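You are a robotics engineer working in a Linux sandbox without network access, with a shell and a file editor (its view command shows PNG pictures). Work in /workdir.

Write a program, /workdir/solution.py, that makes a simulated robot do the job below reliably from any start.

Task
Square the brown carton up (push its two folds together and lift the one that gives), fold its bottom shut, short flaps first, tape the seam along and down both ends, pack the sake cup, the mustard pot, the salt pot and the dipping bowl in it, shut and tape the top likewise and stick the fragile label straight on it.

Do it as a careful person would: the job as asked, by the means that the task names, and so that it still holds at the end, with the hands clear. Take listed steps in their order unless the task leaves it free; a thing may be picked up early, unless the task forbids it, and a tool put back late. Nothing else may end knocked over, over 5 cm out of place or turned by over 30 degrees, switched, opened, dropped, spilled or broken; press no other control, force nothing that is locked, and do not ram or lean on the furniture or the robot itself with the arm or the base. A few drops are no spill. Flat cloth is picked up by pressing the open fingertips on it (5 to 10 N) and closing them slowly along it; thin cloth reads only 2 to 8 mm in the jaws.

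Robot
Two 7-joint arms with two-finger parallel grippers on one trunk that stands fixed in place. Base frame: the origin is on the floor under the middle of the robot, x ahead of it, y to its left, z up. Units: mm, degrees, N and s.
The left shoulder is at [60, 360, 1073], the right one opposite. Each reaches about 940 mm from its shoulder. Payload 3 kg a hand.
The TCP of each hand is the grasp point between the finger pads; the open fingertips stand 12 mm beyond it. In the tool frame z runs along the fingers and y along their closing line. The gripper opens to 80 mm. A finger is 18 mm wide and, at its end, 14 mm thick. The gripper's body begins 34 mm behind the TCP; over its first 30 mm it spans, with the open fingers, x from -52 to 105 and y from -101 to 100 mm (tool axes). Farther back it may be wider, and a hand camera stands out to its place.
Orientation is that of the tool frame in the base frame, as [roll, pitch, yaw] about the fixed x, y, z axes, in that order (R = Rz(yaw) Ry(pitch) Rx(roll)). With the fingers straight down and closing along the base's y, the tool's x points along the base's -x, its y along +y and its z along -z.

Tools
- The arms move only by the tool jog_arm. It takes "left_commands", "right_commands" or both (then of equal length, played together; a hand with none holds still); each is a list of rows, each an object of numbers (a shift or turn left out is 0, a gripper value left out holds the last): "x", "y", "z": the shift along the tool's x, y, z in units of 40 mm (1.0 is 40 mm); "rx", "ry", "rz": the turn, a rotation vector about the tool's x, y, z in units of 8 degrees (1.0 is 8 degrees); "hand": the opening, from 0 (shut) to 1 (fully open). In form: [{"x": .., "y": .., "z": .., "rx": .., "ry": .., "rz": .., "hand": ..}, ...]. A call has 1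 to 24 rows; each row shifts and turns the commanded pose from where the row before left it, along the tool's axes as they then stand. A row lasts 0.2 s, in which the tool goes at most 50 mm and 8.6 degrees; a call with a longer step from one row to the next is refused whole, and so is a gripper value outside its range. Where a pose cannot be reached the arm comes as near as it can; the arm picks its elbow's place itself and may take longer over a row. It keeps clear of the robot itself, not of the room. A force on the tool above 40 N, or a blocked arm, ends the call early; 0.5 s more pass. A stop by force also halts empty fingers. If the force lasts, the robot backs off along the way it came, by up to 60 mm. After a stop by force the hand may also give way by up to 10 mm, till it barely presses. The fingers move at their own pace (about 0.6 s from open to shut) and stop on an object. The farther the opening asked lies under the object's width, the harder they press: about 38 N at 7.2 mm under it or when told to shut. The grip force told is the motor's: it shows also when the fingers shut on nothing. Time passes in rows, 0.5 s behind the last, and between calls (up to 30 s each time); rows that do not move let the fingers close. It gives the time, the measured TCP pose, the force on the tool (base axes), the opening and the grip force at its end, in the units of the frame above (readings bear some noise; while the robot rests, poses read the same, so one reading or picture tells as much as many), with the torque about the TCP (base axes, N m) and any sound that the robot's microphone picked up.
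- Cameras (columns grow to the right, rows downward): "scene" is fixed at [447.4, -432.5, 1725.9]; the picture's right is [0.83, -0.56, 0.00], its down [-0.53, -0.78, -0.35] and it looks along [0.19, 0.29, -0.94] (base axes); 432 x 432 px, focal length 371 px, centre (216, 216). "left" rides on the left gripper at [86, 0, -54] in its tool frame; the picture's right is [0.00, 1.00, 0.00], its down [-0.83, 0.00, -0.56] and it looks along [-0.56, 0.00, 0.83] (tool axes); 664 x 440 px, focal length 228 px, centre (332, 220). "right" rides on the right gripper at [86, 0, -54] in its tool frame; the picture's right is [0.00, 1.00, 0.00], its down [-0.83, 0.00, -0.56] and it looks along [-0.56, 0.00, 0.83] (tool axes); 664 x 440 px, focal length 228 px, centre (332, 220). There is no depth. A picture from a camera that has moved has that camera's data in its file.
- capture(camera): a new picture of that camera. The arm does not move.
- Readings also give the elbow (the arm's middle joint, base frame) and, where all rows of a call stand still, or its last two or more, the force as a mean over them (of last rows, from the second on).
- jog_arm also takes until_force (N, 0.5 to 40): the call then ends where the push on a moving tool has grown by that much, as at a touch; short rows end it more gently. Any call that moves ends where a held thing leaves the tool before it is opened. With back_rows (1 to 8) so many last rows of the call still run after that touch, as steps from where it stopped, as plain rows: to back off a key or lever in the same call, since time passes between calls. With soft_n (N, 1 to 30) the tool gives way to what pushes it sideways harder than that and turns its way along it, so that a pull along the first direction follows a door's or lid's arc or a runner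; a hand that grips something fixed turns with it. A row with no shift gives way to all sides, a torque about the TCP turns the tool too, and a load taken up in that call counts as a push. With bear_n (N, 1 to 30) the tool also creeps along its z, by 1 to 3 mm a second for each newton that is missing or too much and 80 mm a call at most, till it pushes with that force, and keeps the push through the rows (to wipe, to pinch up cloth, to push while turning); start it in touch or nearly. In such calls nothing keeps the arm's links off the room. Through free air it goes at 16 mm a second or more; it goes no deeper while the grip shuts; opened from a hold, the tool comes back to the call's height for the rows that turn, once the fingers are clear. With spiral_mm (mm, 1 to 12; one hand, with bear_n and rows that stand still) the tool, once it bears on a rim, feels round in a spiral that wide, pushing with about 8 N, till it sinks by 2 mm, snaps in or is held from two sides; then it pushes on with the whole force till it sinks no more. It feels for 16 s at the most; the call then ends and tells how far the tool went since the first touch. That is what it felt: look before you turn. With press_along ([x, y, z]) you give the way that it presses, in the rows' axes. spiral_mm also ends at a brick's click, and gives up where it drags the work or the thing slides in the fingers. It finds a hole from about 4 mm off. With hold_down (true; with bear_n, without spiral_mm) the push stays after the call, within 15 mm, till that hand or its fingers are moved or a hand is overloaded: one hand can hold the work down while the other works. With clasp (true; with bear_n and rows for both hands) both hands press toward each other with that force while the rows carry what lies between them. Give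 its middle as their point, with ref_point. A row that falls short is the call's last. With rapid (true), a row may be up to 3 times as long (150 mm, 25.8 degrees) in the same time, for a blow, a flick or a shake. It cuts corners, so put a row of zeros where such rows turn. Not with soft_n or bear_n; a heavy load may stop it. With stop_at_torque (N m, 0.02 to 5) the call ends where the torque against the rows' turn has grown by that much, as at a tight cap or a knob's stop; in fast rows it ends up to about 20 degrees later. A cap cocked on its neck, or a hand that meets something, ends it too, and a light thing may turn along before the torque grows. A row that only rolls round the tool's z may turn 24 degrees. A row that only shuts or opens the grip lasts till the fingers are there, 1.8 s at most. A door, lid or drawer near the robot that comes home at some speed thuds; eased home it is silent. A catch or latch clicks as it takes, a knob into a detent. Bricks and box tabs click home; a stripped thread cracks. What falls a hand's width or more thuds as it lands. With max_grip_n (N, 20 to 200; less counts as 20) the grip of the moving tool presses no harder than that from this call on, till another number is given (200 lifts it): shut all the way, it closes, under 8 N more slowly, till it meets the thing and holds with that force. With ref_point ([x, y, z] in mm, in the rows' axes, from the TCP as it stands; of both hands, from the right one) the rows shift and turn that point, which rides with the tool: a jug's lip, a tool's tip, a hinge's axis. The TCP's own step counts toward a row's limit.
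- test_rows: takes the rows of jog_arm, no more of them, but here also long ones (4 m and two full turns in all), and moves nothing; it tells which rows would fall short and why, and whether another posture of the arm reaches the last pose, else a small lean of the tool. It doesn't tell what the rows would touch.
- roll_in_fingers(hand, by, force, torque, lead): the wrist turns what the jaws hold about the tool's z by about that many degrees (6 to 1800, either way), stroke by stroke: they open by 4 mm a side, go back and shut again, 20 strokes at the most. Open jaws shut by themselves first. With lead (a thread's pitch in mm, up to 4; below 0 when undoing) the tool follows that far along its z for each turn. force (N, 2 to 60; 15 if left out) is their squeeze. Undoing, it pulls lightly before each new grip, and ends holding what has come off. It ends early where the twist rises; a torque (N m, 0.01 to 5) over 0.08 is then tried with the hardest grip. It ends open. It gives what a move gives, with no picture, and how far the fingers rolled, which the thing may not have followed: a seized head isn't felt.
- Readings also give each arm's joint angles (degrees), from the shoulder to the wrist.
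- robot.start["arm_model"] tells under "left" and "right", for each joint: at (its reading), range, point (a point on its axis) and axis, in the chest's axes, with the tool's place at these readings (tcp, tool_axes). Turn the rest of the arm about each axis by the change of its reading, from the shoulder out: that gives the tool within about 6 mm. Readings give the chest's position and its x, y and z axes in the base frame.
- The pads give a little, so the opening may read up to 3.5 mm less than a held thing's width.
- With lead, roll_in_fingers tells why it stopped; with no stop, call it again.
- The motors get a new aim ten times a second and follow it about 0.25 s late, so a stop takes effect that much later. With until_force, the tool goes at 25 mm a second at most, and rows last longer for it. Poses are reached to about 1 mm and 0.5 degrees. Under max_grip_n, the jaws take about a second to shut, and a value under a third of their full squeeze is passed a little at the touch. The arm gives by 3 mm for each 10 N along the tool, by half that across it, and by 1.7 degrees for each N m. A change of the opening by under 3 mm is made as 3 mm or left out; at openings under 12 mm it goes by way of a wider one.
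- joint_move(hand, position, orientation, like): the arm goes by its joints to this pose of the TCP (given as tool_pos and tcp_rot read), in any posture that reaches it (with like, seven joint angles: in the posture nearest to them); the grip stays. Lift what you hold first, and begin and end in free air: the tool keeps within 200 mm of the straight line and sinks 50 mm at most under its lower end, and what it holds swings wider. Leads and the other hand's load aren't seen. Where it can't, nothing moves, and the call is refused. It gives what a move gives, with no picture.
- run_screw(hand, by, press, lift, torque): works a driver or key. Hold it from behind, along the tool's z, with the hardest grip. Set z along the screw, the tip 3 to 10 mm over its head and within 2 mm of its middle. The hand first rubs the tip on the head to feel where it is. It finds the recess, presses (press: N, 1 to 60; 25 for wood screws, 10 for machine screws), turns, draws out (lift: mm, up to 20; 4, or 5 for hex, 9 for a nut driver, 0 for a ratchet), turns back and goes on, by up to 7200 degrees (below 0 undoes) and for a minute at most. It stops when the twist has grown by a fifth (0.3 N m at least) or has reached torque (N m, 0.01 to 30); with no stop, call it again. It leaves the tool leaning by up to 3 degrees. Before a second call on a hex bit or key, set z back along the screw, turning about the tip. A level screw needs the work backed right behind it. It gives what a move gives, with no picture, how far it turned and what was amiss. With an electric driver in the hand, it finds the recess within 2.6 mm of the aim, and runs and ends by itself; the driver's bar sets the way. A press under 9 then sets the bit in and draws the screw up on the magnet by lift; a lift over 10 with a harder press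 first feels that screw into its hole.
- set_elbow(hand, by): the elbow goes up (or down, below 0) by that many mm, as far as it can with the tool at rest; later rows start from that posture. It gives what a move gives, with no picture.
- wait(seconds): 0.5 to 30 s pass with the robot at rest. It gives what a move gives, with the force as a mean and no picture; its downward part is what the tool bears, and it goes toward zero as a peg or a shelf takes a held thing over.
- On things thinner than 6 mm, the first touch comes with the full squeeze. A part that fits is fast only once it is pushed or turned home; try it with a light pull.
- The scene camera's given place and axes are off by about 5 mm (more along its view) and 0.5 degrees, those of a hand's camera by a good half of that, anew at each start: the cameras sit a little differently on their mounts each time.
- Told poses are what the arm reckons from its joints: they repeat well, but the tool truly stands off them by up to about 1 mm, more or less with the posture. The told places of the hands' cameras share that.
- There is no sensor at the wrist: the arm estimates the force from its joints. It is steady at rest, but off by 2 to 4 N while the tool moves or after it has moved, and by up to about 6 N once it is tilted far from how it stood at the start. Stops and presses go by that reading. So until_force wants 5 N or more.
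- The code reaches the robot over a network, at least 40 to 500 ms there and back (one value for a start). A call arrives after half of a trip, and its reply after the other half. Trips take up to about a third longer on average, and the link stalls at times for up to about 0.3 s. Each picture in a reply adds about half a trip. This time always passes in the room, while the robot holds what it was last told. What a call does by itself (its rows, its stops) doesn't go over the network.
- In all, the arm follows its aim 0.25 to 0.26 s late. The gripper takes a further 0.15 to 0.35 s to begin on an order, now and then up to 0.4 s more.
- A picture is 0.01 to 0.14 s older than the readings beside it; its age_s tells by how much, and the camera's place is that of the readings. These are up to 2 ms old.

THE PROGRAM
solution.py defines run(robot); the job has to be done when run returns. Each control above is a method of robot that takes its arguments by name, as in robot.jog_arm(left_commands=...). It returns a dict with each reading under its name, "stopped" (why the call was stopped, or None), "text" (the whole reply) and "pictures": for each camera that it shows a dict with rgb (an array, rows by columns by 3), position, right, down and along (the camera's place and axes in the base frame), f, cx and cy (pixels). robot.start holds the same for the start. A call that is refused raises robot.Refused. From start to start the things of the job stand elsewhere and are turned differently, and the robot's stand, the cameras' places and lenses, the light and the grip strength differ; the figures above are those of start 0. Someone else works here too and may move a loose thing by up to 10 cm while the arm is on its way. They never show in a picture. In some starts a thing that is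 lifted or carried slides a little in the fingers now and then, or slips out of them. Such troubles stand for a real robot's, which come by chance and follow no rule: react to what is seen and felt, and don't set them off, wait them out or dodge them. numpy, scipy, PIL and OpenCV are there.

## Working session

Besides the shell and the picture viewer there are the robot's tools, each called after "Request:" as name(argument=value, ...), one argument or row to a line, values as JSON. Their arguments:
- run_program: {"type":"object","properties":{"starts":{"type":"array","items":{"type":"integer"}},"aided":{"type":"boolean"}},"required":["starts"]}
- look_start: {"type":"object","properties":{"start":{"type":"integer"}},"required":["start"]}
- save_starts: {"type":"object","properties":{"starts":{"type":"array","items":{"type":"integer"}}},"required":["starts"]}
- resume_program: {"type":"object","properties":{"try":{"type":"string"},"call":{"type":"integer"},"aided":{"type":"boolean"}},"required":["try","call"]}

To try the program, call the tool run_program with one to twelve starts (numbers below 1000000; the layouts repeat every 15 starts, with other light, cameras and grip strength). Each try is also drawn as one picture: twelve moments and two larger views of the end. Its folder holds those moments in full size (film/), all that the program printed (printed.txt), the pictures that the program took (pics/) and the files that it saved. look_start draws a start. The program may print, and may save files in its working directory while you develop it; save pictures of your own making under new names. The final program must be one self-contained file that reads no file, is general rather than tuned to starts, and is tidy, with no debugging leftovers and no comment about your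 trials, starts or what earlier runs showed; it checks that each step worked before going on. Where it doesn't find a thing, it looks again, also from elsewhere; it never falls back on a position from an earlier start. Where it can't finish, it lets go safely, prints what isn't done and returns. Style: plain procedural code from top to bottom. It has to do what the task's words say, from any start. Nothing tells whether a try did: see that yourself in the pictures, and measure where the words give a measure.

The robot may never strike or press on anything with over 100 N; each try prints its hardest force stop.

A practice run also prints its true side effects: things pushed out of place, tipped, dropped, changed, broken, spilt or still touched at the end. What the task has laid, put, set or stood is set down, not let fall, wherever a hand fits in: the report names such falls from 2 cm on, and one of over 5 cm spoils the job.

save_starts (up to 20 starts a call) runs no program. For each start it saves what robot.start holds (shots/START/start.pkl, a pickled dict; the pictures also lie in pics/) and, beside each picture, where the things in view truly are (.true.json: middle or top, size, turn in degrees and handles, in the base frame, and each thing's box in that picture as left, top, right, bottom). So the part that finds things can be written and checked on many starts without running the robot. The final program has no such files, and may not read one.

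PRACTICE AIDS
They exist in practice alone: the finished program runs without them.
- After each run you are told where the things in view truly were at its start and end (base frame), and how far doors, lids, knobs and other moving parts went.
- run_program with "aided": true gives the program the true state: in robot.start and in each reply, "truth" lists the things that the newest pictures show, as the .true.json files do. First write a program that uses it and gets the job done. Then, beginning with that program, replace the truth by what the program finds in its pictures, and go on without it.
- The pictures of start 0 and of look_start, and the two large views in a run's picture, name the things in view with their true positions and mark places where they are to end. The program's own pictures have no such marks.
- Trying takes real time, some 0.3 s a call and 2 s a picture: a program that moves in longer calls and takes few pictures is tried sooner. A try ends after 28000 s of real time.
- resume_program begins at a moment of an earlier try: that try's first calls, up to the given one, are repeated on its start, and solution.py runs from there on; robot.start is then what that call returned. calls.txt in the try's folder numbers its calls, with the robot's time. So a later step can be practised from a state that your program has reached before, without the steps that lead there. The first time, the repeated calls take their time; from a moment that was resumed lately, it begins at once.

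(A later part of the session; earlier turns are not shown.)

```bash
cd /workdir && wc -l src/*.py && cat src/a_head.py src/b_move.py
```

```text
   46 src/a_head.py
  201 src/b_move.py
   78 src/c_camera.py
   77 src/d_fit.py
  151 src/e_find.py
   60 src/f_survey.py
  376 src/g_pots.py
  252 src/h_box.py
  275 src/i_tape.py
   90 src/j_pack.py
   81 src/k_label.py
   66 src/y_run.py
 1753 total
"""Square up a flat carton, tape its bottom, pack four pots, tape its top and label it.

Units are mm, degrees and N, in the robot's base frame. A pose is (TCP position, tool axes as columns,
opening or None). The carton's own axes are u (along the seam), w (across it) and z (up from the table).
"""
import itertools
import re
from contextlib import suppress

import cv2
import numpy as np
from scipy.optimize import least_squares
from scipy.spatial.transform import Rotation

X, Y, Z = np.eye(3)
HANDS = ("left", "right")
LOWEST_HEADING = {"left": -60, "right": 55}   # each wrist turns through one circle from here
ARM = 717        # from the shoulder to the wrist, at the most
FREE_PACE = 35   # mm a row, in free air only

HALF_LENGTH, HALF_WIDTH, BOARD, FLAP = 105, 75, 3.5, 75
WALL, SKIRT = 98.5, 74     # upside down, the carton stands that much higher on its open top flaps
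HEIGHT = WALL + 2 * BOARD
WORK_SPOT = (672, -180)    # both hands reach all round the carton here
ACROSS, ALONG = -90, -20   # the seam's heading for short flaps and packing, and for long flaps and tape

POTS = {   # height, radius of the mouth, how much redder and yellower than the carton the rim is
    "dipping bowl": (35, 18, (0.2, -0.15)),
    "salt pot": (39, 17, (-0.04, -0.07)),
    "sake cup": (41, 18.5, (-0.28, -0.5)),
    "mustard pot": (43, 13.5, (0.08, 0.33)),
}
SLEEVE = (0.08, 0.05)                # the same for a pot's card sleeve
HIGHEST_GRIP = {"dipping bowl": 40, "salt pot": 36, "sake cup": 42, "mustard pot": 48}
POT_RADIUS, POT_GRIP = 27.5, 30      # with the TCP that high, the fingertips hold a pot's card sleeve
FEEDER, LABEL_ASIDE = 75, 36         # the label's height on its feeder, and its place beside the seam
ROLL_RADIUS, ROLL_HEIGHT, ROLLS_APART = 59, 75, 1090   # the paper rolls at both ends of the bench
GUN_GRIP, GUN_TILT = -37, -17   # the head-heavy tape gun can't sag from here: its handle lies against the hand
GUN_BALLS = ((-140, -17, 18), (-80, -17, 18), (36, 9.5, 56), (135, -45, 30))   # u, w and radius
GUN_UPRIGHT = (150, 45, 5, -170)   # where the gun is turned upright beside the carton, see gun_at
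ANY, CARD, CLAY, DARK = (0, 0, 0), (3, 8, 4), (0, 8, 4), (-3, 0, -3)   # contrasts, see outline
LIGHT, GREY, RED = (4, 0, 0), (0, -6, -6), (0, 4, -2)

state = {}


# ---------------------------------------------------------------- geometry

def vec(*values):
    return np.array(values, float)


def unit(v):
    return v / np.linalg.norm(v)


def cos(angle):
    return np.cos(np.radians(angle))


def sin(angle):
    return np.sin(np.radians(angle))


def turn(axis, angle):
    return Rotation.from_rotvec(unit(axis) * np.radians(angle)).as_matrix()


def toward(heading):
    return vec(cos(heading), sin(heading), 0)


def heading_of(v):
    return np.degrees(np.arctan2(v[1], v[0]))


def on_table(place, height=0):
    return vec(place[0], place[1], state["table"] + height)


def local(place, u, w, z):
    """The point (u, w, z) of a thing that stands at place = (x, y, heading)."""
    return on_table(place, z) + toward(place[2]) * u + toward(place[2] + 90) * w


def axes(z, y):
    """Tool axes with the fingers along z and closing along y."""
    x = unit(np.cross(y, z))
    return np.column_stack([x, np.cross(unit(z), x), unit(z)])


def tilted(heading, tilt=0):
    """Tool axes with the camera toward heading and the fingers swung that way by tilt from straight down."""
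    return axes(toward(heading) * sin(tilt) - Z * cos(tilt), toward(heading - 90))


def tips_at(point, R, opening=None, edge=0):
    """The pose that has the fingertips (or their edge, at that tool x) at point."""
    return point - R @ vec(edge, 0, 12), R, opening


def eye_at(point, R):
    return point - R @ vec(86, 0, -54), R, 80


def shifted(pose, shift, opening=None):
    return pose[0] + shift, pose[1], pose[2] if opening is None else opening


# ---------------------------------------------------------------- motion

class Slip(RuntimeError):
    """What the named hand held has left its fingers."""


class OutOfReach(RuntimeError):
    """An arm fell short of its pose."""


def call(name, **arguments):
    reply = getattr(state["robot"], name)(**arguments)
    if "left_tool_pos" in reply:
        state["reading"] = reply
    state["heard"] += " ".join(line for line in reply["text"].splitlines() if "heard" in line)
    return reply


def require(condition, problem):
    if not condition:
        raise RuntimeError(problem)


def measured(hand):
    reading = state["reading"]
    R = Rotation.from_euler("xyz", reading[hand + "_tcp_rot"], degrees=True).as_matrix()
    return vec(*reading[hand + "_tool_pos"]), R, None


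def aim(hand):
    return state["aim"][hand]


def width(hand):
    return state["reading"][hand + "_width"]


def force(hand):
    return vec(*state["reading"][hand + "_force"])


def shoulder(hand):
    start = state["robot"].start
    return vec(*start["arm_model"][hand]["point"][0]) + start["chest position"]


def swing_and_heading(hand, R):
    """Split tool axes into a swing from straight down (a rotation vector) and the camera's heading."""
    across = np.cross(-Z, R[:, 2])
    swing = across * np.arccos(np.clip(-R[2, 2], -1, 1)) / max(np.linalg.norm(across), 1e-9)
    heading = heading_of(Rotation.from_rotvec(-swing).apply(R[:, 0]))
    return swing, (heading - LOWEST_HEADING[hand]) % 360 + LOWEST_HEADING[hand]


def between(hand, a, b, part):
    """The pose that part of the way from a to b, turning the way round that the wrist allows."""
    (swing_a, heading_a), (swing_b, heading_b) = swing_and_heading(hand, a[1]), swing_and_heading(hand, b[1])
    swing = Rotation.from_rotvec(swing_a + (swing_b - swing_a) * part).as_matrix()
    return a[0] + (b[0] - a[0]) * part, swing @ tilted(heading_a + (heading_b - heading_a) * part), b[2]


def rows_needed(hand, a, b, mm, deg):
    way = [between(hand, a, b, part)[1] for part in np.linspace(0, 1, 7)]
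    angle = 6 * max(np.degrees(Rotation.from_matrix(p.T @ q).magnitude()) for p, q in zip(way, way[1:]))
    return max(1, int(np.ceil(max(np.linalg.norm(b[0] - a[0]) / mm, angle / deg))))


def row(a, b):
    step = [*a[1].T @ (b[0] - a[0]) / 40, *Rotation.from_matrix(a[1].T @ b[1]).as_rotvec(degrees=True) / 8]
    command = dict(zip(("x", "y", "z", "rx", "ry", "rz"), map(float, step)))
    if b[2] is not None:
        command["hand"] = float(np.clip(b[2] / 80, 0, 1))
    return command


def move(left=None, right=None, mm=FREE_PACE, deg=7.5, slack=20, **options):
    """Take one or both hands through their poses in step, at mm and deg a row. True if a touch ended it.

    Rows are relative, so the robot's aim is reckoned along; readings taken in free air put the reckoning right.
    A few rows may fall short, by up to slack."""
    goals = {hand: way if isinstance(way, list) else [way]
             for hand, way in zip(HANDS, (left, right)) if way is not None}
    path = {hand: [aim(hand)] for hand in goals}
    for index in range(max(map(len, goals.values()))):
        legs = {hand: (path[hand][-1], way[min(index, len(way) - 1)]) for hand, way in goals.items()}
        count = max(rows_needed(hand, *leg, mm, deg) for hand, leg in legs.items())
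        for hand, leg in legs.items():
            path[hand] += [between(hand, *leg, (k + 1) / count) for k in range(count)]
    for first in range(0, max(map(len, path.values())) - 1, 24):
        piece = {hand: way[first:first + 25] for hand, way in path.items()}
        commands = {hand + "_commands": [row(a, b) for a, b in zip(way, way[1:])] for hand, way in piece.items()}
        idle = {hand: measured(hand) for hand in HANDS if hand not in piece}
        reply = call("jog_arm", **commands, **options)
        stop, short = reply["stopped"], re.search(r"row (\d+): [^;]*; short by ([\d.]+) mm", reply["text"])
        state["aim"].update({hand: measured(hand) if stop or short else (*way[-1][:2], None) for hand, way in piece.items()})
        for hand, pose in idle.items():
            if stop and np.linalg.norm(aim(hand)[0] - pose[0]) > 1:   # a stop also slackens the other hand's press
                call("jog_arm", **{hand + "_commands": [row(pose, aim(hand))]})
        if stop and "left the tool" in stop:
            raise Slip(next(hand for hand in piece if hand + " hand" in stop))
        if stop:
            require("until_force" in options and ("as was asked" in stop or "its limit" in stop), stop)
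            return True
        if short:   # the call ended at that row
            if float(short[2]) >= slack:
                raise OutOfReach(short[0])
            rest = {hand: way[first + int(short[1]) + 1:] for hand, way in path.items()}
            return any(rest.values()) and move(**rest, mm=mm, deg=deg, slack=slack - 3, **options)
    if mm == FREE_PACE:
        state["aim"].update({hand: measured(hand) for hand in goals})
    return False


def move_one(hand, way, **options):
    return move(**{hand: way}, **options)


def unwind(hand):
    """Rows let the elbow and the wrist drift till joints come to their ends. With the hand in free air, undo that."""
    reading, heading = state["reading"], heading_of(aim(hand)[0] - shoulder(hand))
    angles = reading[hand + "_joint angles"]
    if abs(angles[2]) > 30 or abs(angles[4]) > 90:
        with suppress(state["robot"].Refused):
            call("joint_move", hand=hand, position=reading[hand + "_tool_pos"], orientation=reading[hand + "_tcp_rot"],
                 like=[float(-heading if hand == "left" else heading), 0, 0, angles[3], 0, 60, angles[6]])
            state["aim"][hand] = measured(hand)


def shut(hand, newtons):
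    """Shut the fingers and tell how thick the thing between them is."""
    move_one(hand, shifted(aim(hand), 0, 0), mm=1, max_grip_n=newtons)
    return width(hand)


def let_go(hand, opening):
    move_one(hand, shifted(aim(hand), 0, opening), mm=1)
```

```bash
cd /workdir && cat src/h_box.py
```

```text
# ---------------------------------------------------------------- squaring the carton up

def within_reach(flat):
    """Where the flat carton has to lie for the left hand to reach its left fold."""
    way = (shoulder("left") - local(flat, -195, 0, 0)) * (1, 1, 0)
    return flat + unit(way) * max(np.linalg.norm(way) - 755, 0)


def lying_spot():
    return vec(660, np.clip(state["gun"][1] + 225, -240, -165), -25)


def carton_way():
    """The parts of the table that the carton and the fingers pass over till it stands."""
    flat, near, lying = state["box"], within_reach(state["box"]), lying_spot()
    parts = np.linspace(0, 1, 6)
    return ([solid(flat + (near - flat) * part, 181, 127, rounded=8) for part in parts]
            + [solid(near + (lying - near) * part, 80, 127, rounded=12) for part in parts]
            + [solid(near, 222, 100, rounded=6), solid(lying, 112, 127, rounded=12), solid((*WORK_SPOT, 0), rounded=150)])


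def locate_flat():
    for shift in (-70, -130):
        view = look_from("right", on_table(state["box"], 330) + X * shift, tilted(180, 20))
        flat = find_flat([view], state["box"], (110, 110, 20), 0)
        if flat is not None:
            moved = np.linalg.norm(flat[:3] - state["box"])
            state["box"] = flat[:3]
            return moved
    raise RuntimeError("the flat carton can't be seen")


def make_room():
    """Clear the pots out of the carton's way and draw it within reach of both hands."""
    for _ in range(5):
        clear_pots(carton_way())
        stand_aside("left")
        if locate_flat() > 10:
            continue
        flat, near = state["box"], within_reach(state["box"])
        if np.linalg.norm(near - flat) < 12:
            return
        drag(local(flat, 0, 0, 10), near - flat)
        state["box"] = near
    raise RuntimeError("the flat carton could not be brought within reach")


def at_folds(place, front, side, squeeze=1, left_tilt=0, right_tilt=0):
    """Both hands' poses against the two folds, while the lower walls rise at these angles from their shared edge."""
    u, edge = toward(place[2]), local(place, 0, 0, BOARD)
    inward = u * cos((side - front) / 2) + Z * sin((side - front) / 2)
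    corner = BOARD * sin((front + side) / 2)
    left = edge + (Z * sin(front) - u * cos(front)) * 2 * HALF_LENGTH + inward * (0.75 * squeeze - corner)
    right = edge + (Z * sin(side) + u * cos(side)) * 2 * HALF_WIDTH - inward * (0.25 * squeeze - corner)
    left_axes, right_axes = tilted(place[2] + 180, -left_tilt), tilted(place[2], -right_tilt)
    return (left - left_axes @ vec(-9, 0, 9), left_axes, 50), (right - right_axes @ vec(-9, 0, 4), right_axes, 50)


def move_both(pairs, **options):
    return move(*map(list, zip(*pairs)), **options)


def feel_table(hand):
    """Touch the table under the upright fingers and tell its height."""
    require(move_one(hand, shifted(aim(hand), -Z * 14), mm=1, until_force=6), "the fingers don't feel the table")
    height = measured(hand)[0][2] - 12
    move_one(hand, shifted(aim(hand), Z * 3))
    return height


def square_up():
    """Push the folds together, lift the left one, overbend the creases so that they stay, and lay the tube down."""
    flat, lying = state["box"], lying_spot()
    edge, middle, end = (vec(*local(place, u, 0, 0)[:2], place[2]) for place, u in ((flat, 30), (lying, 30), (lying, 105)))
    for hand, pose in zip(HANDS[::-1], at_folds(edge + toward(edge[2]) * 5, 0, 2, -26)[::-1]):
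        travel(hand, shifted(pose, Z * 30), 200)
    move(*[shifted(aim(hand), -Z * 24) for hand in HANDS], mm=8)
    heights = [feel_table(hand) for hand in HANDS]
    require(max(abs(height - state["table"]) for height in heights) < 5, "a hand came down on the carton")
    state["table"] = np.mean(heights)
    move(*at_folds(edge, 0, 2, -20), mm=10)
    move(*at_folds(edge, 0, 2, 26), mm=4)
    rising = [(5, 2, 26), (12, 2, 24), (18, 4, 16), (22, 12, 6), (27, 22, 3), (35, 35, 2, 15, 5), (45, 45, 1, 25, 10)]
    move_both([at_folds(edge, *shape) for shape in rising], mm=9, deg=4)
    move_both([at_folds(edge + (middle - edge) * k / 6, 45, 45, 1, 25, 10) for k in range(1, 7)], mm=9, deg=4)
    move_both([at_folds(middle, *shape) for shape in ((52, 52, 1, 28, 15), (58, 58, 1, 30, 18), (67, 67, 1, 30, 20))], mm=9, deg=4)
    call("wait", seconds=30)
    lowering = [(0, 56, 56, 28, 15), (0.1, 46, 56, 28, 10), (0.3, 35, 66, 30, 5), (0.5, 25, 75, 30, 0), (0.75, 14, 85, 30, 0), (1, 6, 91, 30, 0)]
    for part, front, side, *tilts in lowering:
        move(*at_folds(middle + (end - middle) * part, front, side, 1, *tilts), mm=9, deg=4)
    u = toward(lying[2])
    move(shifted(aim("left"), -u * 20), shifted(aim("right"), u * 25), mm=2)
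    move([shifted(aim("left"), -u * 40 + Z * 10), shifted(aim("left"), -u * 50 + Z * 230)], shifted(aim("right"), u * 20 + Z * 80), mm=20)
    state["box"] = lying


def stand_up():
    """Take the lying tube by its upper near flap and stand it on its top flaps, bottom up."""
    def upended(part):
        point = on_table(grip + (local(goal, 40, 76.75, 0) - grip) * part, 223 * sin(90 * part) + level * cos(90 * part) + 4 + 12 * part)
        return tips_at(point, turn(Z, (ACROSS - place[2]) * part) @ turn(u, -90 * part) @ R)

    goal, roof = vec(*WORK_SPOT, ACROSS), outline(rectangle(-106, 106, -127, 127, 157), 12, (4, 4, 2))
    for attempt in range(4):
        views = look_from_stations(state["box"] + (40 - 20 * attempt, 0, 0))
        place, score = fit(views, roof, state["box"], (110, 110, 16, 10) if attempt else (70, 50, 8, 10), 5)
        if score < 0.4:
            continue
        u, w = toward(place[2]), toward(place[2] + 90)
        level, R = 155.25 + place[3], axes(w, Z)
        grip = local(place, 40, -97.5, level)
        stand_aside("left")
        move(right=[(grip - w * 60 + Z * 120, tilted(place[2] - 90, -10), 60), tips_at(grip - w * 50, R)])
        move(right=tips_at(grip, R), mm=15)
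        if 2 < shut("right", 30) < 6:
            with suppress(Slip):
                move(right=[upended(part) for part in np.linspace(0, 1, 13)], mm=15, deg=5)
                move(right=shifted(upended(1), -Z * 18), mm=2, until_force=6)
        done = np.degrees(np.arcsin(np.clip(-aim("right")[1][2, 2], 0, 1))) / 90
        let_go("right", 40)
        move(right=shifted(aim("right"), -60 * aim("right")[1][:, 2]), mm=15)
        if done > 0.65:
            state["box"] = place[:3] + (goal - place[:3]) * done
            return
    raise RuntimeError("the squared carton could not be stood up")


# ---------------------------------------------------------------- flaps

def turn_box(shape, side, goal):
    """Slide the carton to a place by the flap on one side (given as a heading from the seam)."""
    base, short, long = shape
    depth, hinge, splay = (HALF_WIDTH, WALL + BOARD, -long / 2) if side else (HALF_LENGTH, WALL, -short / 2)

    def pinch(place, out=47, opening=None):
        n = toward(place[2] + side)
        flap = n * sin(splay) + Z * cos(splay)
        point = on_table(place, base + hinge) + n * (depth + BOARD / 2) + flap * out
        return tips_at(point, axes(-flap, n if side else -n), opening)

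    for _ in range(4):
        start = locate_box(*shape)
        if (abs(start - goal) < (15, 15, 7)).all():
            return
        stand_aside("left")
        move(right=pinch(start, 110, 80))
        move(right=pinch(start), mm=12)
        if 2 < shut("right", 30) < 6:
            with suppress(Slip):
                move(right=[shifted(pinch(start + (goal - start) * part), Z) for part in np.linspace(0, 1, 8)], mm=15, deg=5)
            done = min(np.linspace(0, 1, 21), key=lambda part: np.linalg.norm(pinch(start + (goal - start) * part)[0] - aim("right")[0]))
            state["box"] = start + (goal - start) * done
        let_go("right", 80)
        move(right=pinch(state["box"], 110), mm=15)
    raise RuntimeError("the carton could not be turned")


def fold_short_flaps(base, start, end):
    """Plough both short flaps in with one finger each, and hold them far past level, since they spring back.
    False if they jam."""
    def plough(angle, away=0, up=0):
        radius, stand_off = np.interp(angle, (0, 50), (50, 36)), BOARD + 14 * max(cos(angle + 25), 0)
        poses = []
        for side in (-1, 1):
            R = turn(toward(state["box"][2] + 90), 25 * side) @ tilted(state["box"][2] - 90)
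            pad = on_box(side * (HALF_LENGTH - radius * sin(angle) + stand_off * cos(angle) + away), 0,
                         base + WALL + radius * cos(angle) + stand_off * sin(angle) + up)
            poses.append(tips_at(pad - R[:, 1] * side * 40, R, 80))
        return poses

    move_both([plough(start, 25, 80), plough(start, 25)])
    if move_both([plough(angle) for angle in np.linspace(start, 36, 5)], mm=5, until_force=14):
        move_both([plough(start, 25), plough(start, 25, 80)], mm=12)
        return False
    move_both([plough(angle) for angle in np.linspace(48, end, 10)], mm=6)
    call("wait", seconds=25)
    move_both([plough(130), plough(110), plough(85), plough(60), plough(40, 0, 100)], mm=12)
    return True


def long_plough(base, side, angle, away=0, up=0):
    radius, stand_off = np.interp(angle, (0, 90), (56, 50)), BOARD + 9 * abs(sin(angle - 52))
    point = on_box(0, side * (HALF_WIDTH - radius * sin(angle) + stand_off * cos(angle) + away),
                   base + WALL + BOARD + radius * cos(angle) + stand_off * sin(angle) + up)
    return tips_at(point, tilted(state["box"][2] + 90 * side, -38), 70)


def fold_long_flaps(base, start, hands):
    """Plough the long flaps on these hands' sides shut, and hold them there."""
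    sides = {hand: 1 if hand == "left" else -1 for hand in hands}
    move(**{hand: [long_plough(base, side, start, 50, 80), long_plough(base, side, start, 35)] for hand, side in sides.items()})
    move(**{hand: [long_plough(base, side, angle) for angle in np.linspace(start, 96, 10)] for hand, side in sides.items()}, mm=6, deg=4)


def fold_long_flaps_over_pots():
    """Over the pots the short flaps can't be overbent. They would jam the first long flap unless they are held down."""
    press = tips_at(on_box(0, 55, WALL - 5), tilted(state["box"][2] + 90), 72)
    move([shifted(press, Z * 110), shifted(press, Z * 40)], long_plough(0, -1, -45, 50, 80))
    move(left=press, mm=6)
    fold_long_flaps(0, -45, ["right"])
    move(left=shifted(press, Z * 90), mm=15)
    fold_long_flaps(0, -60, ["left"])


def hold_seam(base):
    """The left hand takes over both long flaps, astride the seam at its near end."""
    def astride(angle):
        point = on_box(-60, 62 - 62 * sin(angle) + BOARD * cos(angle), base + WALL + BOARD + 62 * cos(angle) + BOARD * sin(angle))
        return tips_at(point, tilted(state["box"][2] + 130, -38), 20, edge=9)

    call("wait", seconds=15)
    move(left=[long_plough(base, 1, 70), long_plough(base, 1, 40), astride(35)], mm=10, deg=4)
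    move(left=[astride(angle) for angle in (55, 70, 80, 90, 95)], mm=6, deg=4)
    move(right=[long_plough(base, -1, 96, 40, 30), long_plough(base, -1, 96, 160, 90)], mm=20)


def splay_flaps(heading, depth, hinge, angle, start=-8):
    """Bend two opposite top flaps outward; heading points to the left hand's one."""
    def push(bend, up=0):
        radius, stand_off = np.interp(bend, (0, 90), (54, 50)), 9 * abs(cos(bend - 15))
        middle = on_table(state["box"], hinge + radius * cos(bend) + stand_off * sin(bend) + up)
        return [tips_at(middle + toward(way) * (depth + radius * sin(bend) - stand_off * cos(bend)), tilted(way, -15), 64)
                for way in (heading, heading + 180)]

    move_both([push(40, 110), push(start, 45)])
    move_both([push(bend) for bend in np.linspace(start, angle, 7)], mm=7)
    move_both([push(angle * 0.7), push(angle * 0.4), push(12), push(12, 60), push(40, 110)], mm=12)


def turn_over():
    """Clasp the carton by its long walls and roll it end over end in two quarter turns, setting it down between."""
    def clasp(u, z, roll, dip, gap):
        poses, rolled = [], turn(toward(state["box"][2] + 90), roll)
        for side in (1, -1):
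            R = tilted(state["box"][2] + 90 * side, dip - 90)
            poses.append(tips_at(on_box(u, side * (HALF_WIDTH + BOARD + gap + 9 * abs(sin(dip))), z), rolled @ R, 60))
        return poses

    move_both([clasp(-45, 250, 0, 50, 50), clasp(-45, 150, 0, 12, 20)])
    move(*clasp(-45, 150, 0, 12, -4), mm=5)
    move(*clasp(-45, 160, 0, 10, -4), mm=5)
    state["box"] = vec(WORK_SPOT[0], np.clip(state["rolls"][0] - 480, -240, WORK_SPOT[1]), -6)   # the left wrist clears the roll
    move_both([clasp(-45, 200, 0, 0, -4), clasp(-30, 235, 20, 0, -4), clasp(0, 235, 70, 0, -4),
               clasp(15, 200, 90, 0, -4), clasp(15, 165, 90, 0, -4)], mm=10, deg=5)
    move(*clasp(15, 152, 90, 0, -4), mm=3)
    move_both([clasp(15, 152, 90, 0, 15), clasp(-45, 152, 90, 0, 15)], mm=10)
    move(*clasp(-45, 152, 90, 0, -4), mm=5)
    move_both([clasp(-45, 180, 90, 0, -4), clasp(-30, 195, 110, 0, -4), clasp(0, 195, 150, 0, -4),
               clasp(20, 165, 180, 0, -4), clasp(20, 125, 180, -13, -4), clasp(20, 102, 180, -14, -4)], mm=10, deg=5)
    move(*clasp(20, 88, 180, -14, -4), mm=3)
    move_both([clasp(20, 90, 180, -14, 12), clasp(10, 150, 180, -25, 45), clasp(-10, 280, 180, -25, 80)], mm=15)
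    state["box"] = state["box"] - toward(state["box"][2]) * 25
```

```bash
cd /workdir && cat src/y_run.py src/j_pack.py src/k_label.py
```

```text
# ---------------------------------------------------------------- the job

def close_bottom():
    turn_box((SKIRT, 0, 0), -90, vec(*WORK_SPOT, ACROSS))
    if not fold_short_flaps(SKIRT, 0, 155):   # a long flap that leans in stands in their way
        turn_box((SKIRT, 0, 0), -90, vec(*WORK_SPOT, ALONG))
        splay_flaps(state["box"][2] + 90, HALF_WIDTH, SKIRT + WALL + BOARD, 27, -16)
        turn_box((SKIRT, 0, -6), -90, vec(*WORK_SPOT, ACROSS))
        require(fold_short_flaps(SKIRT, 0, 155), "the bottom's short flaps jam")
    turn_box((SKIRT, 90, 0), -90, vec(*WORK_SPOT, ALONG))
    fold_long_flaps(SKIRT, 0, HANDS)
    hold_seam(SKIRT)


def tape_bottom():
    tape_seam(SKIRT)


def open_top():
    turn_over()
    locate_box(0, 0, 0)
    splay_flaps(state["box"][2] + 90, HALF_WIDTH, WALL + BOARD, 88)
    turn_box((0, 0, -42), 0, pack_spot())
    splay_flaps(state["box"][2] + 180, HALF_LENGTH, WALL, 60)
    locate_box(0, -27, -42)


def close_top():
    require(fold_short_flaps(0, -30, 135), "the top's short flaps jam")
    turn_box((0, 80, -40), -90, vec(*WORK_SPOT, ALONG))
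    fold_long_flaps_over_pots()
    hold_seam(0)


def tape_top():
    tape_seam(0)


def let_go_safely(hand):
    """Set down what the hand still carries where it took it, open the fingers and draw them back."""
    with suppress(RuntimeError, state["robot"].Refused):
        if hand in state["taken at"] and width(hand) > 15 and state["reading"][hand + "_grasp_force"] > 8:
            travel(hand, shifted(state["taken at"][hand], Z * 25), 400)
            move_one(hand, shifted(state["taken at"][hand], -Z * 3), mm=2, until_force=7)
    with suppress(RuntimeError, state["robot"].Refused):
        let_go(hand, width(hand) + 12)
        move_one(hand, lifted(aim(hand), 150), mm=10)


STEPS = [survey, make_room, square_up, stand_up, close_bottom, tape_bottom, open_top, pack_pots, close_top, tape_top,
         stick_label, return_gun]


def run(robot):
    state.clear()
    state.update({"robot": robot, "reading": robot.start, "heard": "", "mount": {}, "taken at": {}, "shifted": []})
    state["aim"] = {hand: measured(hand) for hand in HANDS}
    for index, step in enumerate(STEPS):
        try:
            step()
        except (RuntimeError, robot.Refused) as problem:
            for hand in HANDS[::-1]:
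                let_go_safely(hand)
            print(f"Stopped by {problem!r}. Not done:", ", ".join(left.__name__.replace("_", " ") for left in STEPS[index:]))
            return
    print("The carton is packed, taped and labelled.")
# ---------------------------------------------------------------- packing

def fetch_pot(name):
    """Take the pot with the right hand, held for packing. False if it first had to be found or moved within reach."""
    state["keep out"], state["standing"] = [solid(state["box"], HALF_LENGTH + 125, 400)], open_box(state["box"])
    hold = best_hold(state["pots"][name], obstacles(name), ("right",), (30,))
    if hold[0] > 4:
        return pick_pot(name, hold)
    free_pots([name])
    return False


def in_box(u, w, z, roll=0, pivot=0, opening=None):
    """The right hand's pose in the carton with the TCP at (u, w, z) and the camera over the nearer long wall, then
    rolled about a point pivot above the TCP so that the fingers swing toward greater u. The gripper is as long as
    the carton, so only this reaches the ends."""
    rolled = turn(toward(state["box"][2] + 90), -roll)
    return on_box(u, w, z + pivot) - rolled @ Z * pivot, rolled @ tilted(state["box"][2] + 90 * np.sign(w), 30), opening


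def look_in_box():
    return [look_from("right", on_box(0, 0, 290), tilted(180, 34))]


def set_in(name, u, across, roll):
    """Fetch a pot and stand it on the carton's floor; across gives w at three heights on its way down.
    False if it slipped and stands elsewhere in the carton."""
    floor = (2 * BOARD if roll else BOARD) + 14 * abs(sin(roll))
    way = [in_box(u, w, floor + POT_GRIP + height, roll, -POT_GRIP) for w, height in zip(across, (190, 45, 0))]
    for _ in range(12):
        try:
            if fetch_pot(name):
                travel("right", way[0], 240)
                move(right=way[1], mm=15)
                move(right=way[2], mm=4, until_force=15)
                require(aim("right")[0][2] < way[2][0][2] + 15, f"something is in the {name}'s way in the carton")
                let_go("right", width("right") + 11)
                move(right=shifted(aim("right"), Z * 30), mm=10)
                return True
        except Slip as slip:
            leave_pot(slip.args[0])
            if slip.args[0] == "right" and find_pot(look_in_box(), name, state["box"], (60, 88)) is not None:
                return False
            search_pots()
    raise RuntimeError(f"the {name} could not be packed")


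def seen_in_box(name, u, w):
    """Find a packed pot near that spot of the carton and tell its u."""
    mouth = outline(circle(0, 0, POTS[name][0] + BOARD, POTS[name][1]), 99, ANY)
    place, score = fit(look_in_box(), mouth, on_box(u, 0.7 * w, 0)[:2], (27, 32), 3)
    require(score > 0.7, f"the {name} doesn't stand in the carton")
    return (on_table(place) - on_table(state["box"])) @ toward(state["box"][2])


def push_to_end(name, side, across):
    """Put the shut fingers beside the pot just set down, and open them to slide it till it is seen at that end."""
    w = across[-1]
    for enough in (71, 69, 60):
        move(right=in_box(0, w, 78, -12 * side, 60))
        shut("right", 20)
        move(right=[in_box(0, w, 44, -12 * side, 60), in_box(0, w, 44, 8 * side, 60)], mm=8, deg=4)
        move(right=[in_box(0, w, 44, 8 * side, 60, opening) for opening in range(14, 57, 6)], mm=1)
        move(right=in_box(0, w, 80, opening=46), mm=10)
        move(right=in_box(0, across[0], 250), mm=20)
        locate_box(0, -27, -42)
        if side * seen_in_box(name, 72 * side, w) > enough:
            return
        travel("right", in_box(0, across[0], 250, opening=46), 240)
        move(right=in_box(0, w, 80), mm=15)
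    raise RuntimeError(f"the {name} doesn't slide to the carton's end")


def pack_pots():
    places = (("dipping bowl", 1, (-18, -37, -43)), ("mustard pot", -1, (-16, -33, -38)),
              ("salt pot", 0, (-18, -37, -41)), ("sake cup", 0, (25, 44, 26)))
    stood = {}
    for name, side, across in places:
        if set_in(name, 32 * side, across, 17 * side):
            stood[name] = 72 * side, across[-1]
        del state["pots"][name]
        if side and name in stood:
            push_to_end(name, side, across)
        else:
            move(right=in_box(0, across[0], 250), mm=20)
            locate_box(0, -27, -42)
    for name, spot in stood.items():
        seen_in_box(name, *spot)


# ---------------------------------------------------------------- the label

def label_pinch(point, heading, style, opening=None):
    """The left hand's pose with its fingertips at point, one over the other, pointing down toward heading. The style
    gives the camera's side (1 is left) and how far the wrist is swung to the right in the plane of the pads."""
    side, swing = style
    R = turn(toward(heading + 90), -50) @ tilted(heading + 90 * side)
    return point - R[:, 2] * 12, turn(R[:, 1], side * swing) @ R, opening


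def locate_label():
    for x, heading in ((720, 150), (660, 180)):
        view = look_from("left", on_table((x, state["label"][1]), 300), tilted(heading, 10))
        place = find_label([view], state["label"], (110, 110, 30))
        if place is not None:
            state["label"] = place
            return place
    raise RuntimeError("the label can't be seen on its feeder")


def peel_label(bite):
    """Pinch that much of the label's free end in a style that keeps clear of the paper roll, lift it off and tell the style."""
    def room(style):
        pose = label_pinch(local(place, -66, 0, FEEDER + 3), place[2], style, 36)
        return min(8, *gap_to(hand_balls("left", pose), fixtures()[3:]))

    place = locate_label()
    style = max(((1, 0), (1, 10), (-1, 0), (-1, 10), (-1, 20), (-1, 28)), key=room)
    travel("left", drawn_in("left", (local(place, -110, 0, 240), tilted(place[2] + 90 * style[0]), 36)), 240)
    unwind("left")   # turned first and tilted after, the wrist doesn't flip over
    travel("left", label_pinch(local(place, -72, 0, FEEDER + 12), place[2], style, 36), 240)
    move(left=[label_pinch(local(place, u, 0, FEEDER + z), place[2], style) for u, z in ((-66, 3), (bite - 61, 3), (bite - 57, 8))], mm=5)
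    shut("left", 20)
    move(left=label_pinch(local(place, -90, 0, 150), place[2], style), mm=4)
    move(left=label_pinch(local(place, -110, 0, 240), place[2], style), mm=15)
    return style


def lay_label(style):
    """Touch the carton with the label's far edge and lower the rest about it. The glue clings to the fingers,
    so the right hand holds the label down while they draw off."""
    heading = state["box"][2]
    arc = [label_pinch(on_box(57 - 100 * cos(a), LABEL_ASIDE, HEIGHT + 100 * sin(a)), heading, style)
           for a in np.linspace(55, 15 + 0.3 * style[1], 5)]
    press = tips_at(on_box(46, LABEL_ASIDE, HEIGHT - 3), tilted(heading - 70, -35), 12, edge=9)
    move(left=shifted(arc[0], Z * 40), mm=20)
    move(left=arc[0], mm=8)
    move(left=arc[1:], mm=4)
    travel("right", shifted(press, toward(heading - 70) * 120 + Z * 70), 260)
    move(right=shifted(press, Z * 14), mm=15)
    move(right=press, mm=3)
    let_go("left", 13)
    move(left=shifted(aim("left"), Z * 14 - toward(heading) * 30), mm=3)
    move(left=shifted(aim("left"), Z * 60 - toward(heading) * 30, 80), mm=8)
    move(right=shifted(press, toward(heading - 70) * 20 + Z * 70), mm=10)


def label_on_box():
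    return find_label(look_from_stations(state["box"]), (*on_box(0, LABEL_ASIDE, 0)[:2], state["box"][2]), (40, 40, 30), HEIGHT)


def stick_label():
    stand_aside("right")
    for bite in (16, 18, 20, 17):
        try:
            lay_label(peel_label(bite))
        except Slip:
            move(left=lifted(aim("left"), 80, 36), mm=8)
        place = label_on_box()
        if place is not None:
            break
    require(place is not None, "the label didn't get onto the carton")
    dabs = [tips_at(local(place, u, w, HEIGHT + z), tilted(place[2] + 180), 24)
            for w, direction in ((-8, 1), (8, -1)) for u in np.linspace(48, -48, 7)[::direction] for z in (7, -3, -3, -3, 7)]
    travel("right", shifted(dabs[0], Z * 25), 200)
    move(right=dabs, mm=5)
    move(right=shifted(dabs[-1], Z * 80), mm=20)
    place = label_on_box()
    require(place is not None and abs(place[2] - state["box"][2]) < 5, "the label isn't straight")
```

```bash
cd /workdir && cat src/i_tape.py
```

```text
# ---------------------------------------------------------------- tape

def gun_grip(place, lift=0):
    return local(place, GUN_GRIP, -17, 29 + lift), tilted(place[2] + 180, GUN_TILT), None


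def tail_grip(place, side=1):
    """A hold of the end of the gun's handle, from which it can swing."""
    return local(place, -130, -17 * side, 29 if side else 19), tilted(90 + (place[2] - 90) % 180), None


def shut_box():
    return solid(state["box"], HALF_LENGTH + BOARD, HALF_WIDTH + BOARD, SKIRT + HEIGHT)


def gun_room(pose):
    """The room that the right hand, opened for the handle, has there from the paper roll and from the carton."""
    return [gap_to(hand_balls("right", shifted(pose, 0, 56)), [thing]).min() for thing in (fixtures()[-1], shut_box())]


def grippable(place, spare, grip=gun_grip):
    """The nearest place at which the hand gets at the gun's handle with that much to spare."""
    while np.linalg.norm(wrist("right", grip(place))[0] - shoulder("right")) > ARM - spare:
        place = place - X * 2
    while gun_room(grip(place))[1] < spare - 3:
        place = place - Y * 2
    while gun_room(grip(place))[0] < spare - 3:
        place = place + Y * 2
    return place


def grip_handle(pose):
    travel("right", shifted(pose, Z * 45, 56), 220)
    return not move(right=pose, mm=8, until_force=12) and shut("right", 20) > 19 and 19 < shut("right", 200) < 29


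def locate_gun():
    for shift in (-130, -190):
        view = look_from("right", on_table(state["gun"], 300) + X * shift, tilted(180, 8))
        place = find_gun([view], state["gun"], (110, 110, 40))
        if place is not None:
            if np.linalg.norm((place - state["gun"])[:2]) > 35:   # someone else has given it a new place
                state["gun home"] = place
            state["gun"] = place
            return place
    raise RuntimeError("the tape gun can't be seen")


def right_gun(place, side):
    """Lift the gun by its tail till it hangs, and lay it down between carton and paper roll, hub up and nose ahead."""
    grip, nose = tail_grip(place, side), on_table((850, (state["box"][1] - 50 + state["rolls"][1]) / 2), 29)
    R = turn(Z, 90 - 90 * side - place[2]) @ grip[1]
    arc = [(nose - X * 285 * cos(a) + Z * 268 * sin(a), turn(Y, -a / 2) @ R, None) for a in range(90, -1, -10)]
    hanging = [between("right", shifted(grip, Z * 300), shifted(arc[0], Z * 30), part) for part in np.linspace(0, 1, 6)]
    if grip_handle(grip):
        move(right=[drawn_in("right", pose) for pose in hanging] + arc, mm=12, deg=6)


def topple_gun(place):
    """Take the upright gun by its tail and tip it over, onto its plate if there is room."""
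    def room(side):
        balls = vec(*[(*local(place, u, 70 * side, 30), 35) for u in (-120, 36, 140)])
        return min(0, *gap_to(balls, [fixtures()[-1], shut_box()]))

    grip, side = tail_grip(place, 0), max((1, -1), key=room)
    if grip_handle(grip):
        move(right=(grip[0] + Z * 45, turn(toward(place[2]), -42 * side) @ grip[1], None), mm=6, deg=5)


def recover_gun():
    """Find the gun after it has slipped out of the fingers, and bring it to lie so that it can be taken again."""
    for attempt in range(14):
        let_go("right", 56)
        views = [look_from("right", on_table((x, y), 380 + 3 * attempt), tilted(*way))
                 for x, y, *way in ((800, -420, 350, 30), (700, -470, 180, 28), (560, -420, 180, 15))]
        for side in (1, -1, 0):
            place = find_gun(views, (770, -400, 35), (250, 290, 180), side)
            if place is not None:
                break
        else:
            continue
        handy = side > 0 and -100 < place[2] < 170
        grip, state["gun"] = gun_grip if handy else lambda at: tail_grip(at, side), place
        with suppress(RuntimeError):   # the next look tells how far it got
            if (grippable(place, 3, grip) != place).any():
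                drag(local(place, 36, 9.5 * side, 57 if side else 110), grippable(place, 20, grip) - place, [shut_box()])
            elif handy:
                return
            elif side:
                right_gun(place, side)
            else:
                topple_gun(place)
    raise RuntimeError("the tape gun fell and could not be got back")


def drag_gun(goal):
    """Slide the gun over the table: by the end of its handle if the hand has room there, else by its hub."""
    grip, shift = tail_grip(state["gun"]), (goal - state["gun"]) * (1, 1, 0)
    if min(reach_to_spare("right", grip), *gun_room(grip), *gun_room(shifted(grip, shift))) < 3:
        drag(local(state["gun"], 36, 9.5, 57), shift)
    else:
        if grip_handle(grip):
            with suppress(Slip):
                move(right=shifted(aim("right"), shift), mm=8)
        let_go("right", 56)
    state["gun"] = goal


def carry_gun(*way):
    """Take the gun through these poses no higher than the table, the paper roll and the carton require."""
    def room(pose):
        gun = [(*pose[0] + pose[1] @ flat[1].T @ (on_table(ball, 29) - flat[0]), ball[2]) for ball in GUN_BALLS]
        return gap_to(np.vstack([gun, hand_balls("right", shifted(pose, 0, 24))]), solids).min()

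    flat, solids, poses = gun_grip((0, 0, 0)), [fixtures()[0], fixtures()[-1], shut_box()], []
    for a, b in zip((aim("right"), *way), way):
        count = rows_needed("right", a, b, 22, 5)
        poses += [between("right", a, b, (k + 1) / count) for k in range(count)]
    lifts = [next(up for up in itertools.count(0, 3) if room(drawn_in("right", shifted(pose, Z * up))) > 10) for pose in poses]
    lifts = [max(lifts[max(k - 1, 0):k + 2]) for k in range(len(poses))]
    move(right=[drawn_in("right", shifted(pose, Z * up)) for pose, up in zip(poses, lifts)], mm=25, deg=6)


def lay_gun(place):
    carry_gun(gun_at(*GUN_UPRIGHT), gun_grip(place, 35))
    move(right=gun_grip(place, -6), mm=2, until_force=9)
    let_go("right", 56)
    move(right=gun_grip(place, 150), mm=20)
    state["gun"] = place


def take_gun(top):
    """Bring the gun to the carton's far end, anew if it slides in the fingers. Gives the place to put it back in."""
    def handle_pixels():
        shade = shades(look("right"), 1.5)[270:345, 180:480]
        return shade[..., 1] - shade[..., 2] > 0.17

    for attempt in range(8):
        place = locate_gun()
        if (grippable(place, 3) != place).any():
            drag_gun(grippable(place, 12))
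        elif not grip_handle(gun_grip(place)):
            let_go("right", 56)
        else:
            rest, before = grippable(state["gun home"], 8), handle_pixels()
            state["taken at"]["right"] = gun_grip(rest)
            try:
                move(right=gun_grip(place, 35), mm=10)
            except Slip:
                recover_gun()
                continue
            carry_gun(gun_at(*GUN_UPRIGHT), gun_at(150, top - 45, 5))
            if (before != handle_pixels()).sum() < (0.2 + 0.04 * attempt) * before.sum():
                return rest
            lay_gun(rest)
    raise RuntimeError("the tape gun could not be picked up")


def return_gun():
    for _ in range(3):
        if np.linalg.norm((locate_gun() - state["gun home"])[:2]) < 30:
            return
        drag_gun(state["gun home"] + (state["gun"] - state["gun home"]) * 0.15)
    raise RuntimeError("the tape gun isn't back in its place")


def gun_at(u, z, lean, w=0):
    """The pose that has the gun's roller at (u, w, z) of the carton, its handle leaning toward the robot."""
    along = toward(state["box"][2])
    nose, back = along * sin(lean) - Z * cos(lean), along * cos(lean) + Z * sin(lean)
    R = axes(np.cross(back, nose), back) @ turn(Y, GUN_TILT)
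    return on_box(u, w, z) - nose * (143 - GUN_GRIP) + back * 33, R, None


def feel_wall(us, z, lean):
    """Edge the roller through these u till the tape is heard to take on an end of the carton, or that end is felt.
    Gives the u at which it bears lightly, or None."""
    way, pushes, state["heard"] = np.sign(us[-1] - us[0]), [], ""
    for u in us:
        move(right=gun_at(u, z, lean), mm=3)
        pushes.append(-way * force("right") @ toward(state["box"][2]))
        if "rip" in state["heard"] or len(pushes) > 2 and pushes[-1] - min(pushes[1:]) > 5.5:
            return u + way
    return None


def begin_strip(top):
    """Roll the tape up the far end and to the middle of the seam. Gives the u of that end as the roller felt it and
    the roller's height, or None if the tape didn't take."""
    move(right=gun_at(135, top - 45, 5), mm=10)
    weight = force("right")[2]
    wall = feel_wall(range(131, 99, -2), top - 45, 5)
    if wall is None:
        move(right=gun_at(150, top - 45, 5), mm=10)
        return None
    end = wall - 6
    move(right=gun_at(wall, top, 5), mm=5)
    move(right=[gun_at(end + 7 * cos(a), top + 7 * sin(a), 5 + a / 9) for a in (30, 60, 90)] + [gun_at(end - 20, top + 7, 15)], mm=3)
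    level = top + 7
    while force("right")[2] - weight < 11 and level > top - 2:
        level -= 1
        move(right=gun_at(end - 20, level, 15), mm=3)
    move(right=gun_at(0, level, 15), mm=6)
    if "rip" in state["heard"] and "snap" not in state["heard"]:
        return end, level
    move(right=[gun_at(0, top + 40, 5), gun_at(150, top + 30, 5), gun_at(150, top - 45, 5)], mm=10)
    return None


def end_strip(top, far_end, level):
    """Roll the tape on and down the near end, and tip the gun till its blade cuts. False if it broke before."""
    end = far_end - 2 * (HALF_LENGTH + BOARD)
    move(right=[gun_at(u, level - 1, lean) for u, lean in ((-40, 30), (-80, 45), (end, 55))], mm=10, deg=3)
    corner = [gun_at(end - off, top + up, lean) for off, up, lean in ((5, 5.5, 62), (10, 3, 69), (17, -2, 76), (17, -9, 76))]
    move(shifted(aim("left"), -Z * 4), corner, mm=4)
    whole = "snap" not in state["heard"]
    wall = feel_wall(end + np.arange(-16, 6, 1.2), top - 9, 76) or end + 5
    move(right=gun_at(wall + 1.5, top - 48, 76), mm=3)
    move(right=[gun_at(wall + 0.5, top - 48, lean) for lean in range(70, 39, -5)], mm=6)
    move(right=[gun_at(-160, top - 48, 37), gun_at(-160, top + 40, 20)], mm=10)
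    return whole


def taped(top):
    """Look at the carton from both ends: does the tape run along the seam and down both of them?"""
    views, end = [], HALF_LENGTH + BOARD
    for hand, side in zip(HANDS, (-1, 1)):
        views.append(look_from(hand, on_box(230 * side, 0, top + 140), tilted(state["box"][2] + 90 - 90 * side)))
        travel(hand, station(hand, state["box"]), 260)

    def orange(view, u, z):
        shade = sample(view, vec(*[on_box(u, w, z) for w in (-10, 0, 10, -50, -40, 40, 50)]), 1.5)
        return np.median(shade[:3, 1:3].sum(1)) - np.median(shade[3:, 1:3].sum(1)) > 0.12

    return (all(orange(views[0], u, top) or orange(views[1], u, top) for u in range(-90, 91, 30))
            and all(orange(view, side * end, top - depth) for view, side in zip(views, (-1, 1)) for depth in (15, 35)))


def hold_beside_seam(top):
    press = tips_at(on_box(0, 50, top - 7), tilted(state["box"][2] + 90, -42), 70, edge=9)
    move(left=shifted(aim("left"), Z * 15), mm=5)
    move(left=[shifted(aim("left"), Z * 50 + toward(state["box"][2] + 90) * 80), shifted(press, Z * 30)], mm=20)
    move(left=press, mm=5)


def lay_strip(top):
    """While the left hand holds the carton, tape it from its far end to its near end, and lay the gun down.
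    True if the tape went on in one piece."""
    whole = False
    try:
        rest = take_gun(top)
        begun = begin_strip(top) or begin_strip(top)
        if begun:
            hold_beside_seam(top)
            whole = end_strip(top, *begun)
            move(right=gun_at(-40, top + 40, 5, -150), mm=25, deg=6)
        lay_gun(rest)
        move(left=shifted(aim("left"), Z * 80 + toward(state["box"][2] + 90) * 40), mm=20)
    except Slip:
        stand_aside("left")
        recover_gun()
    return whole


def tape_seam(base):
    for attempt in range(8):
        whole = lay_strip(base + HEIGHT)
        locate_box(base, 90, 90)
        if (whole or attempt > 1) and taped(base + HEIGHT):
            return
        fold_long_flaps(base, 20, HANDS)
        hold_seam(base)
    raise RuntimeError("the tape doesn't cover the seam and both ends")
```

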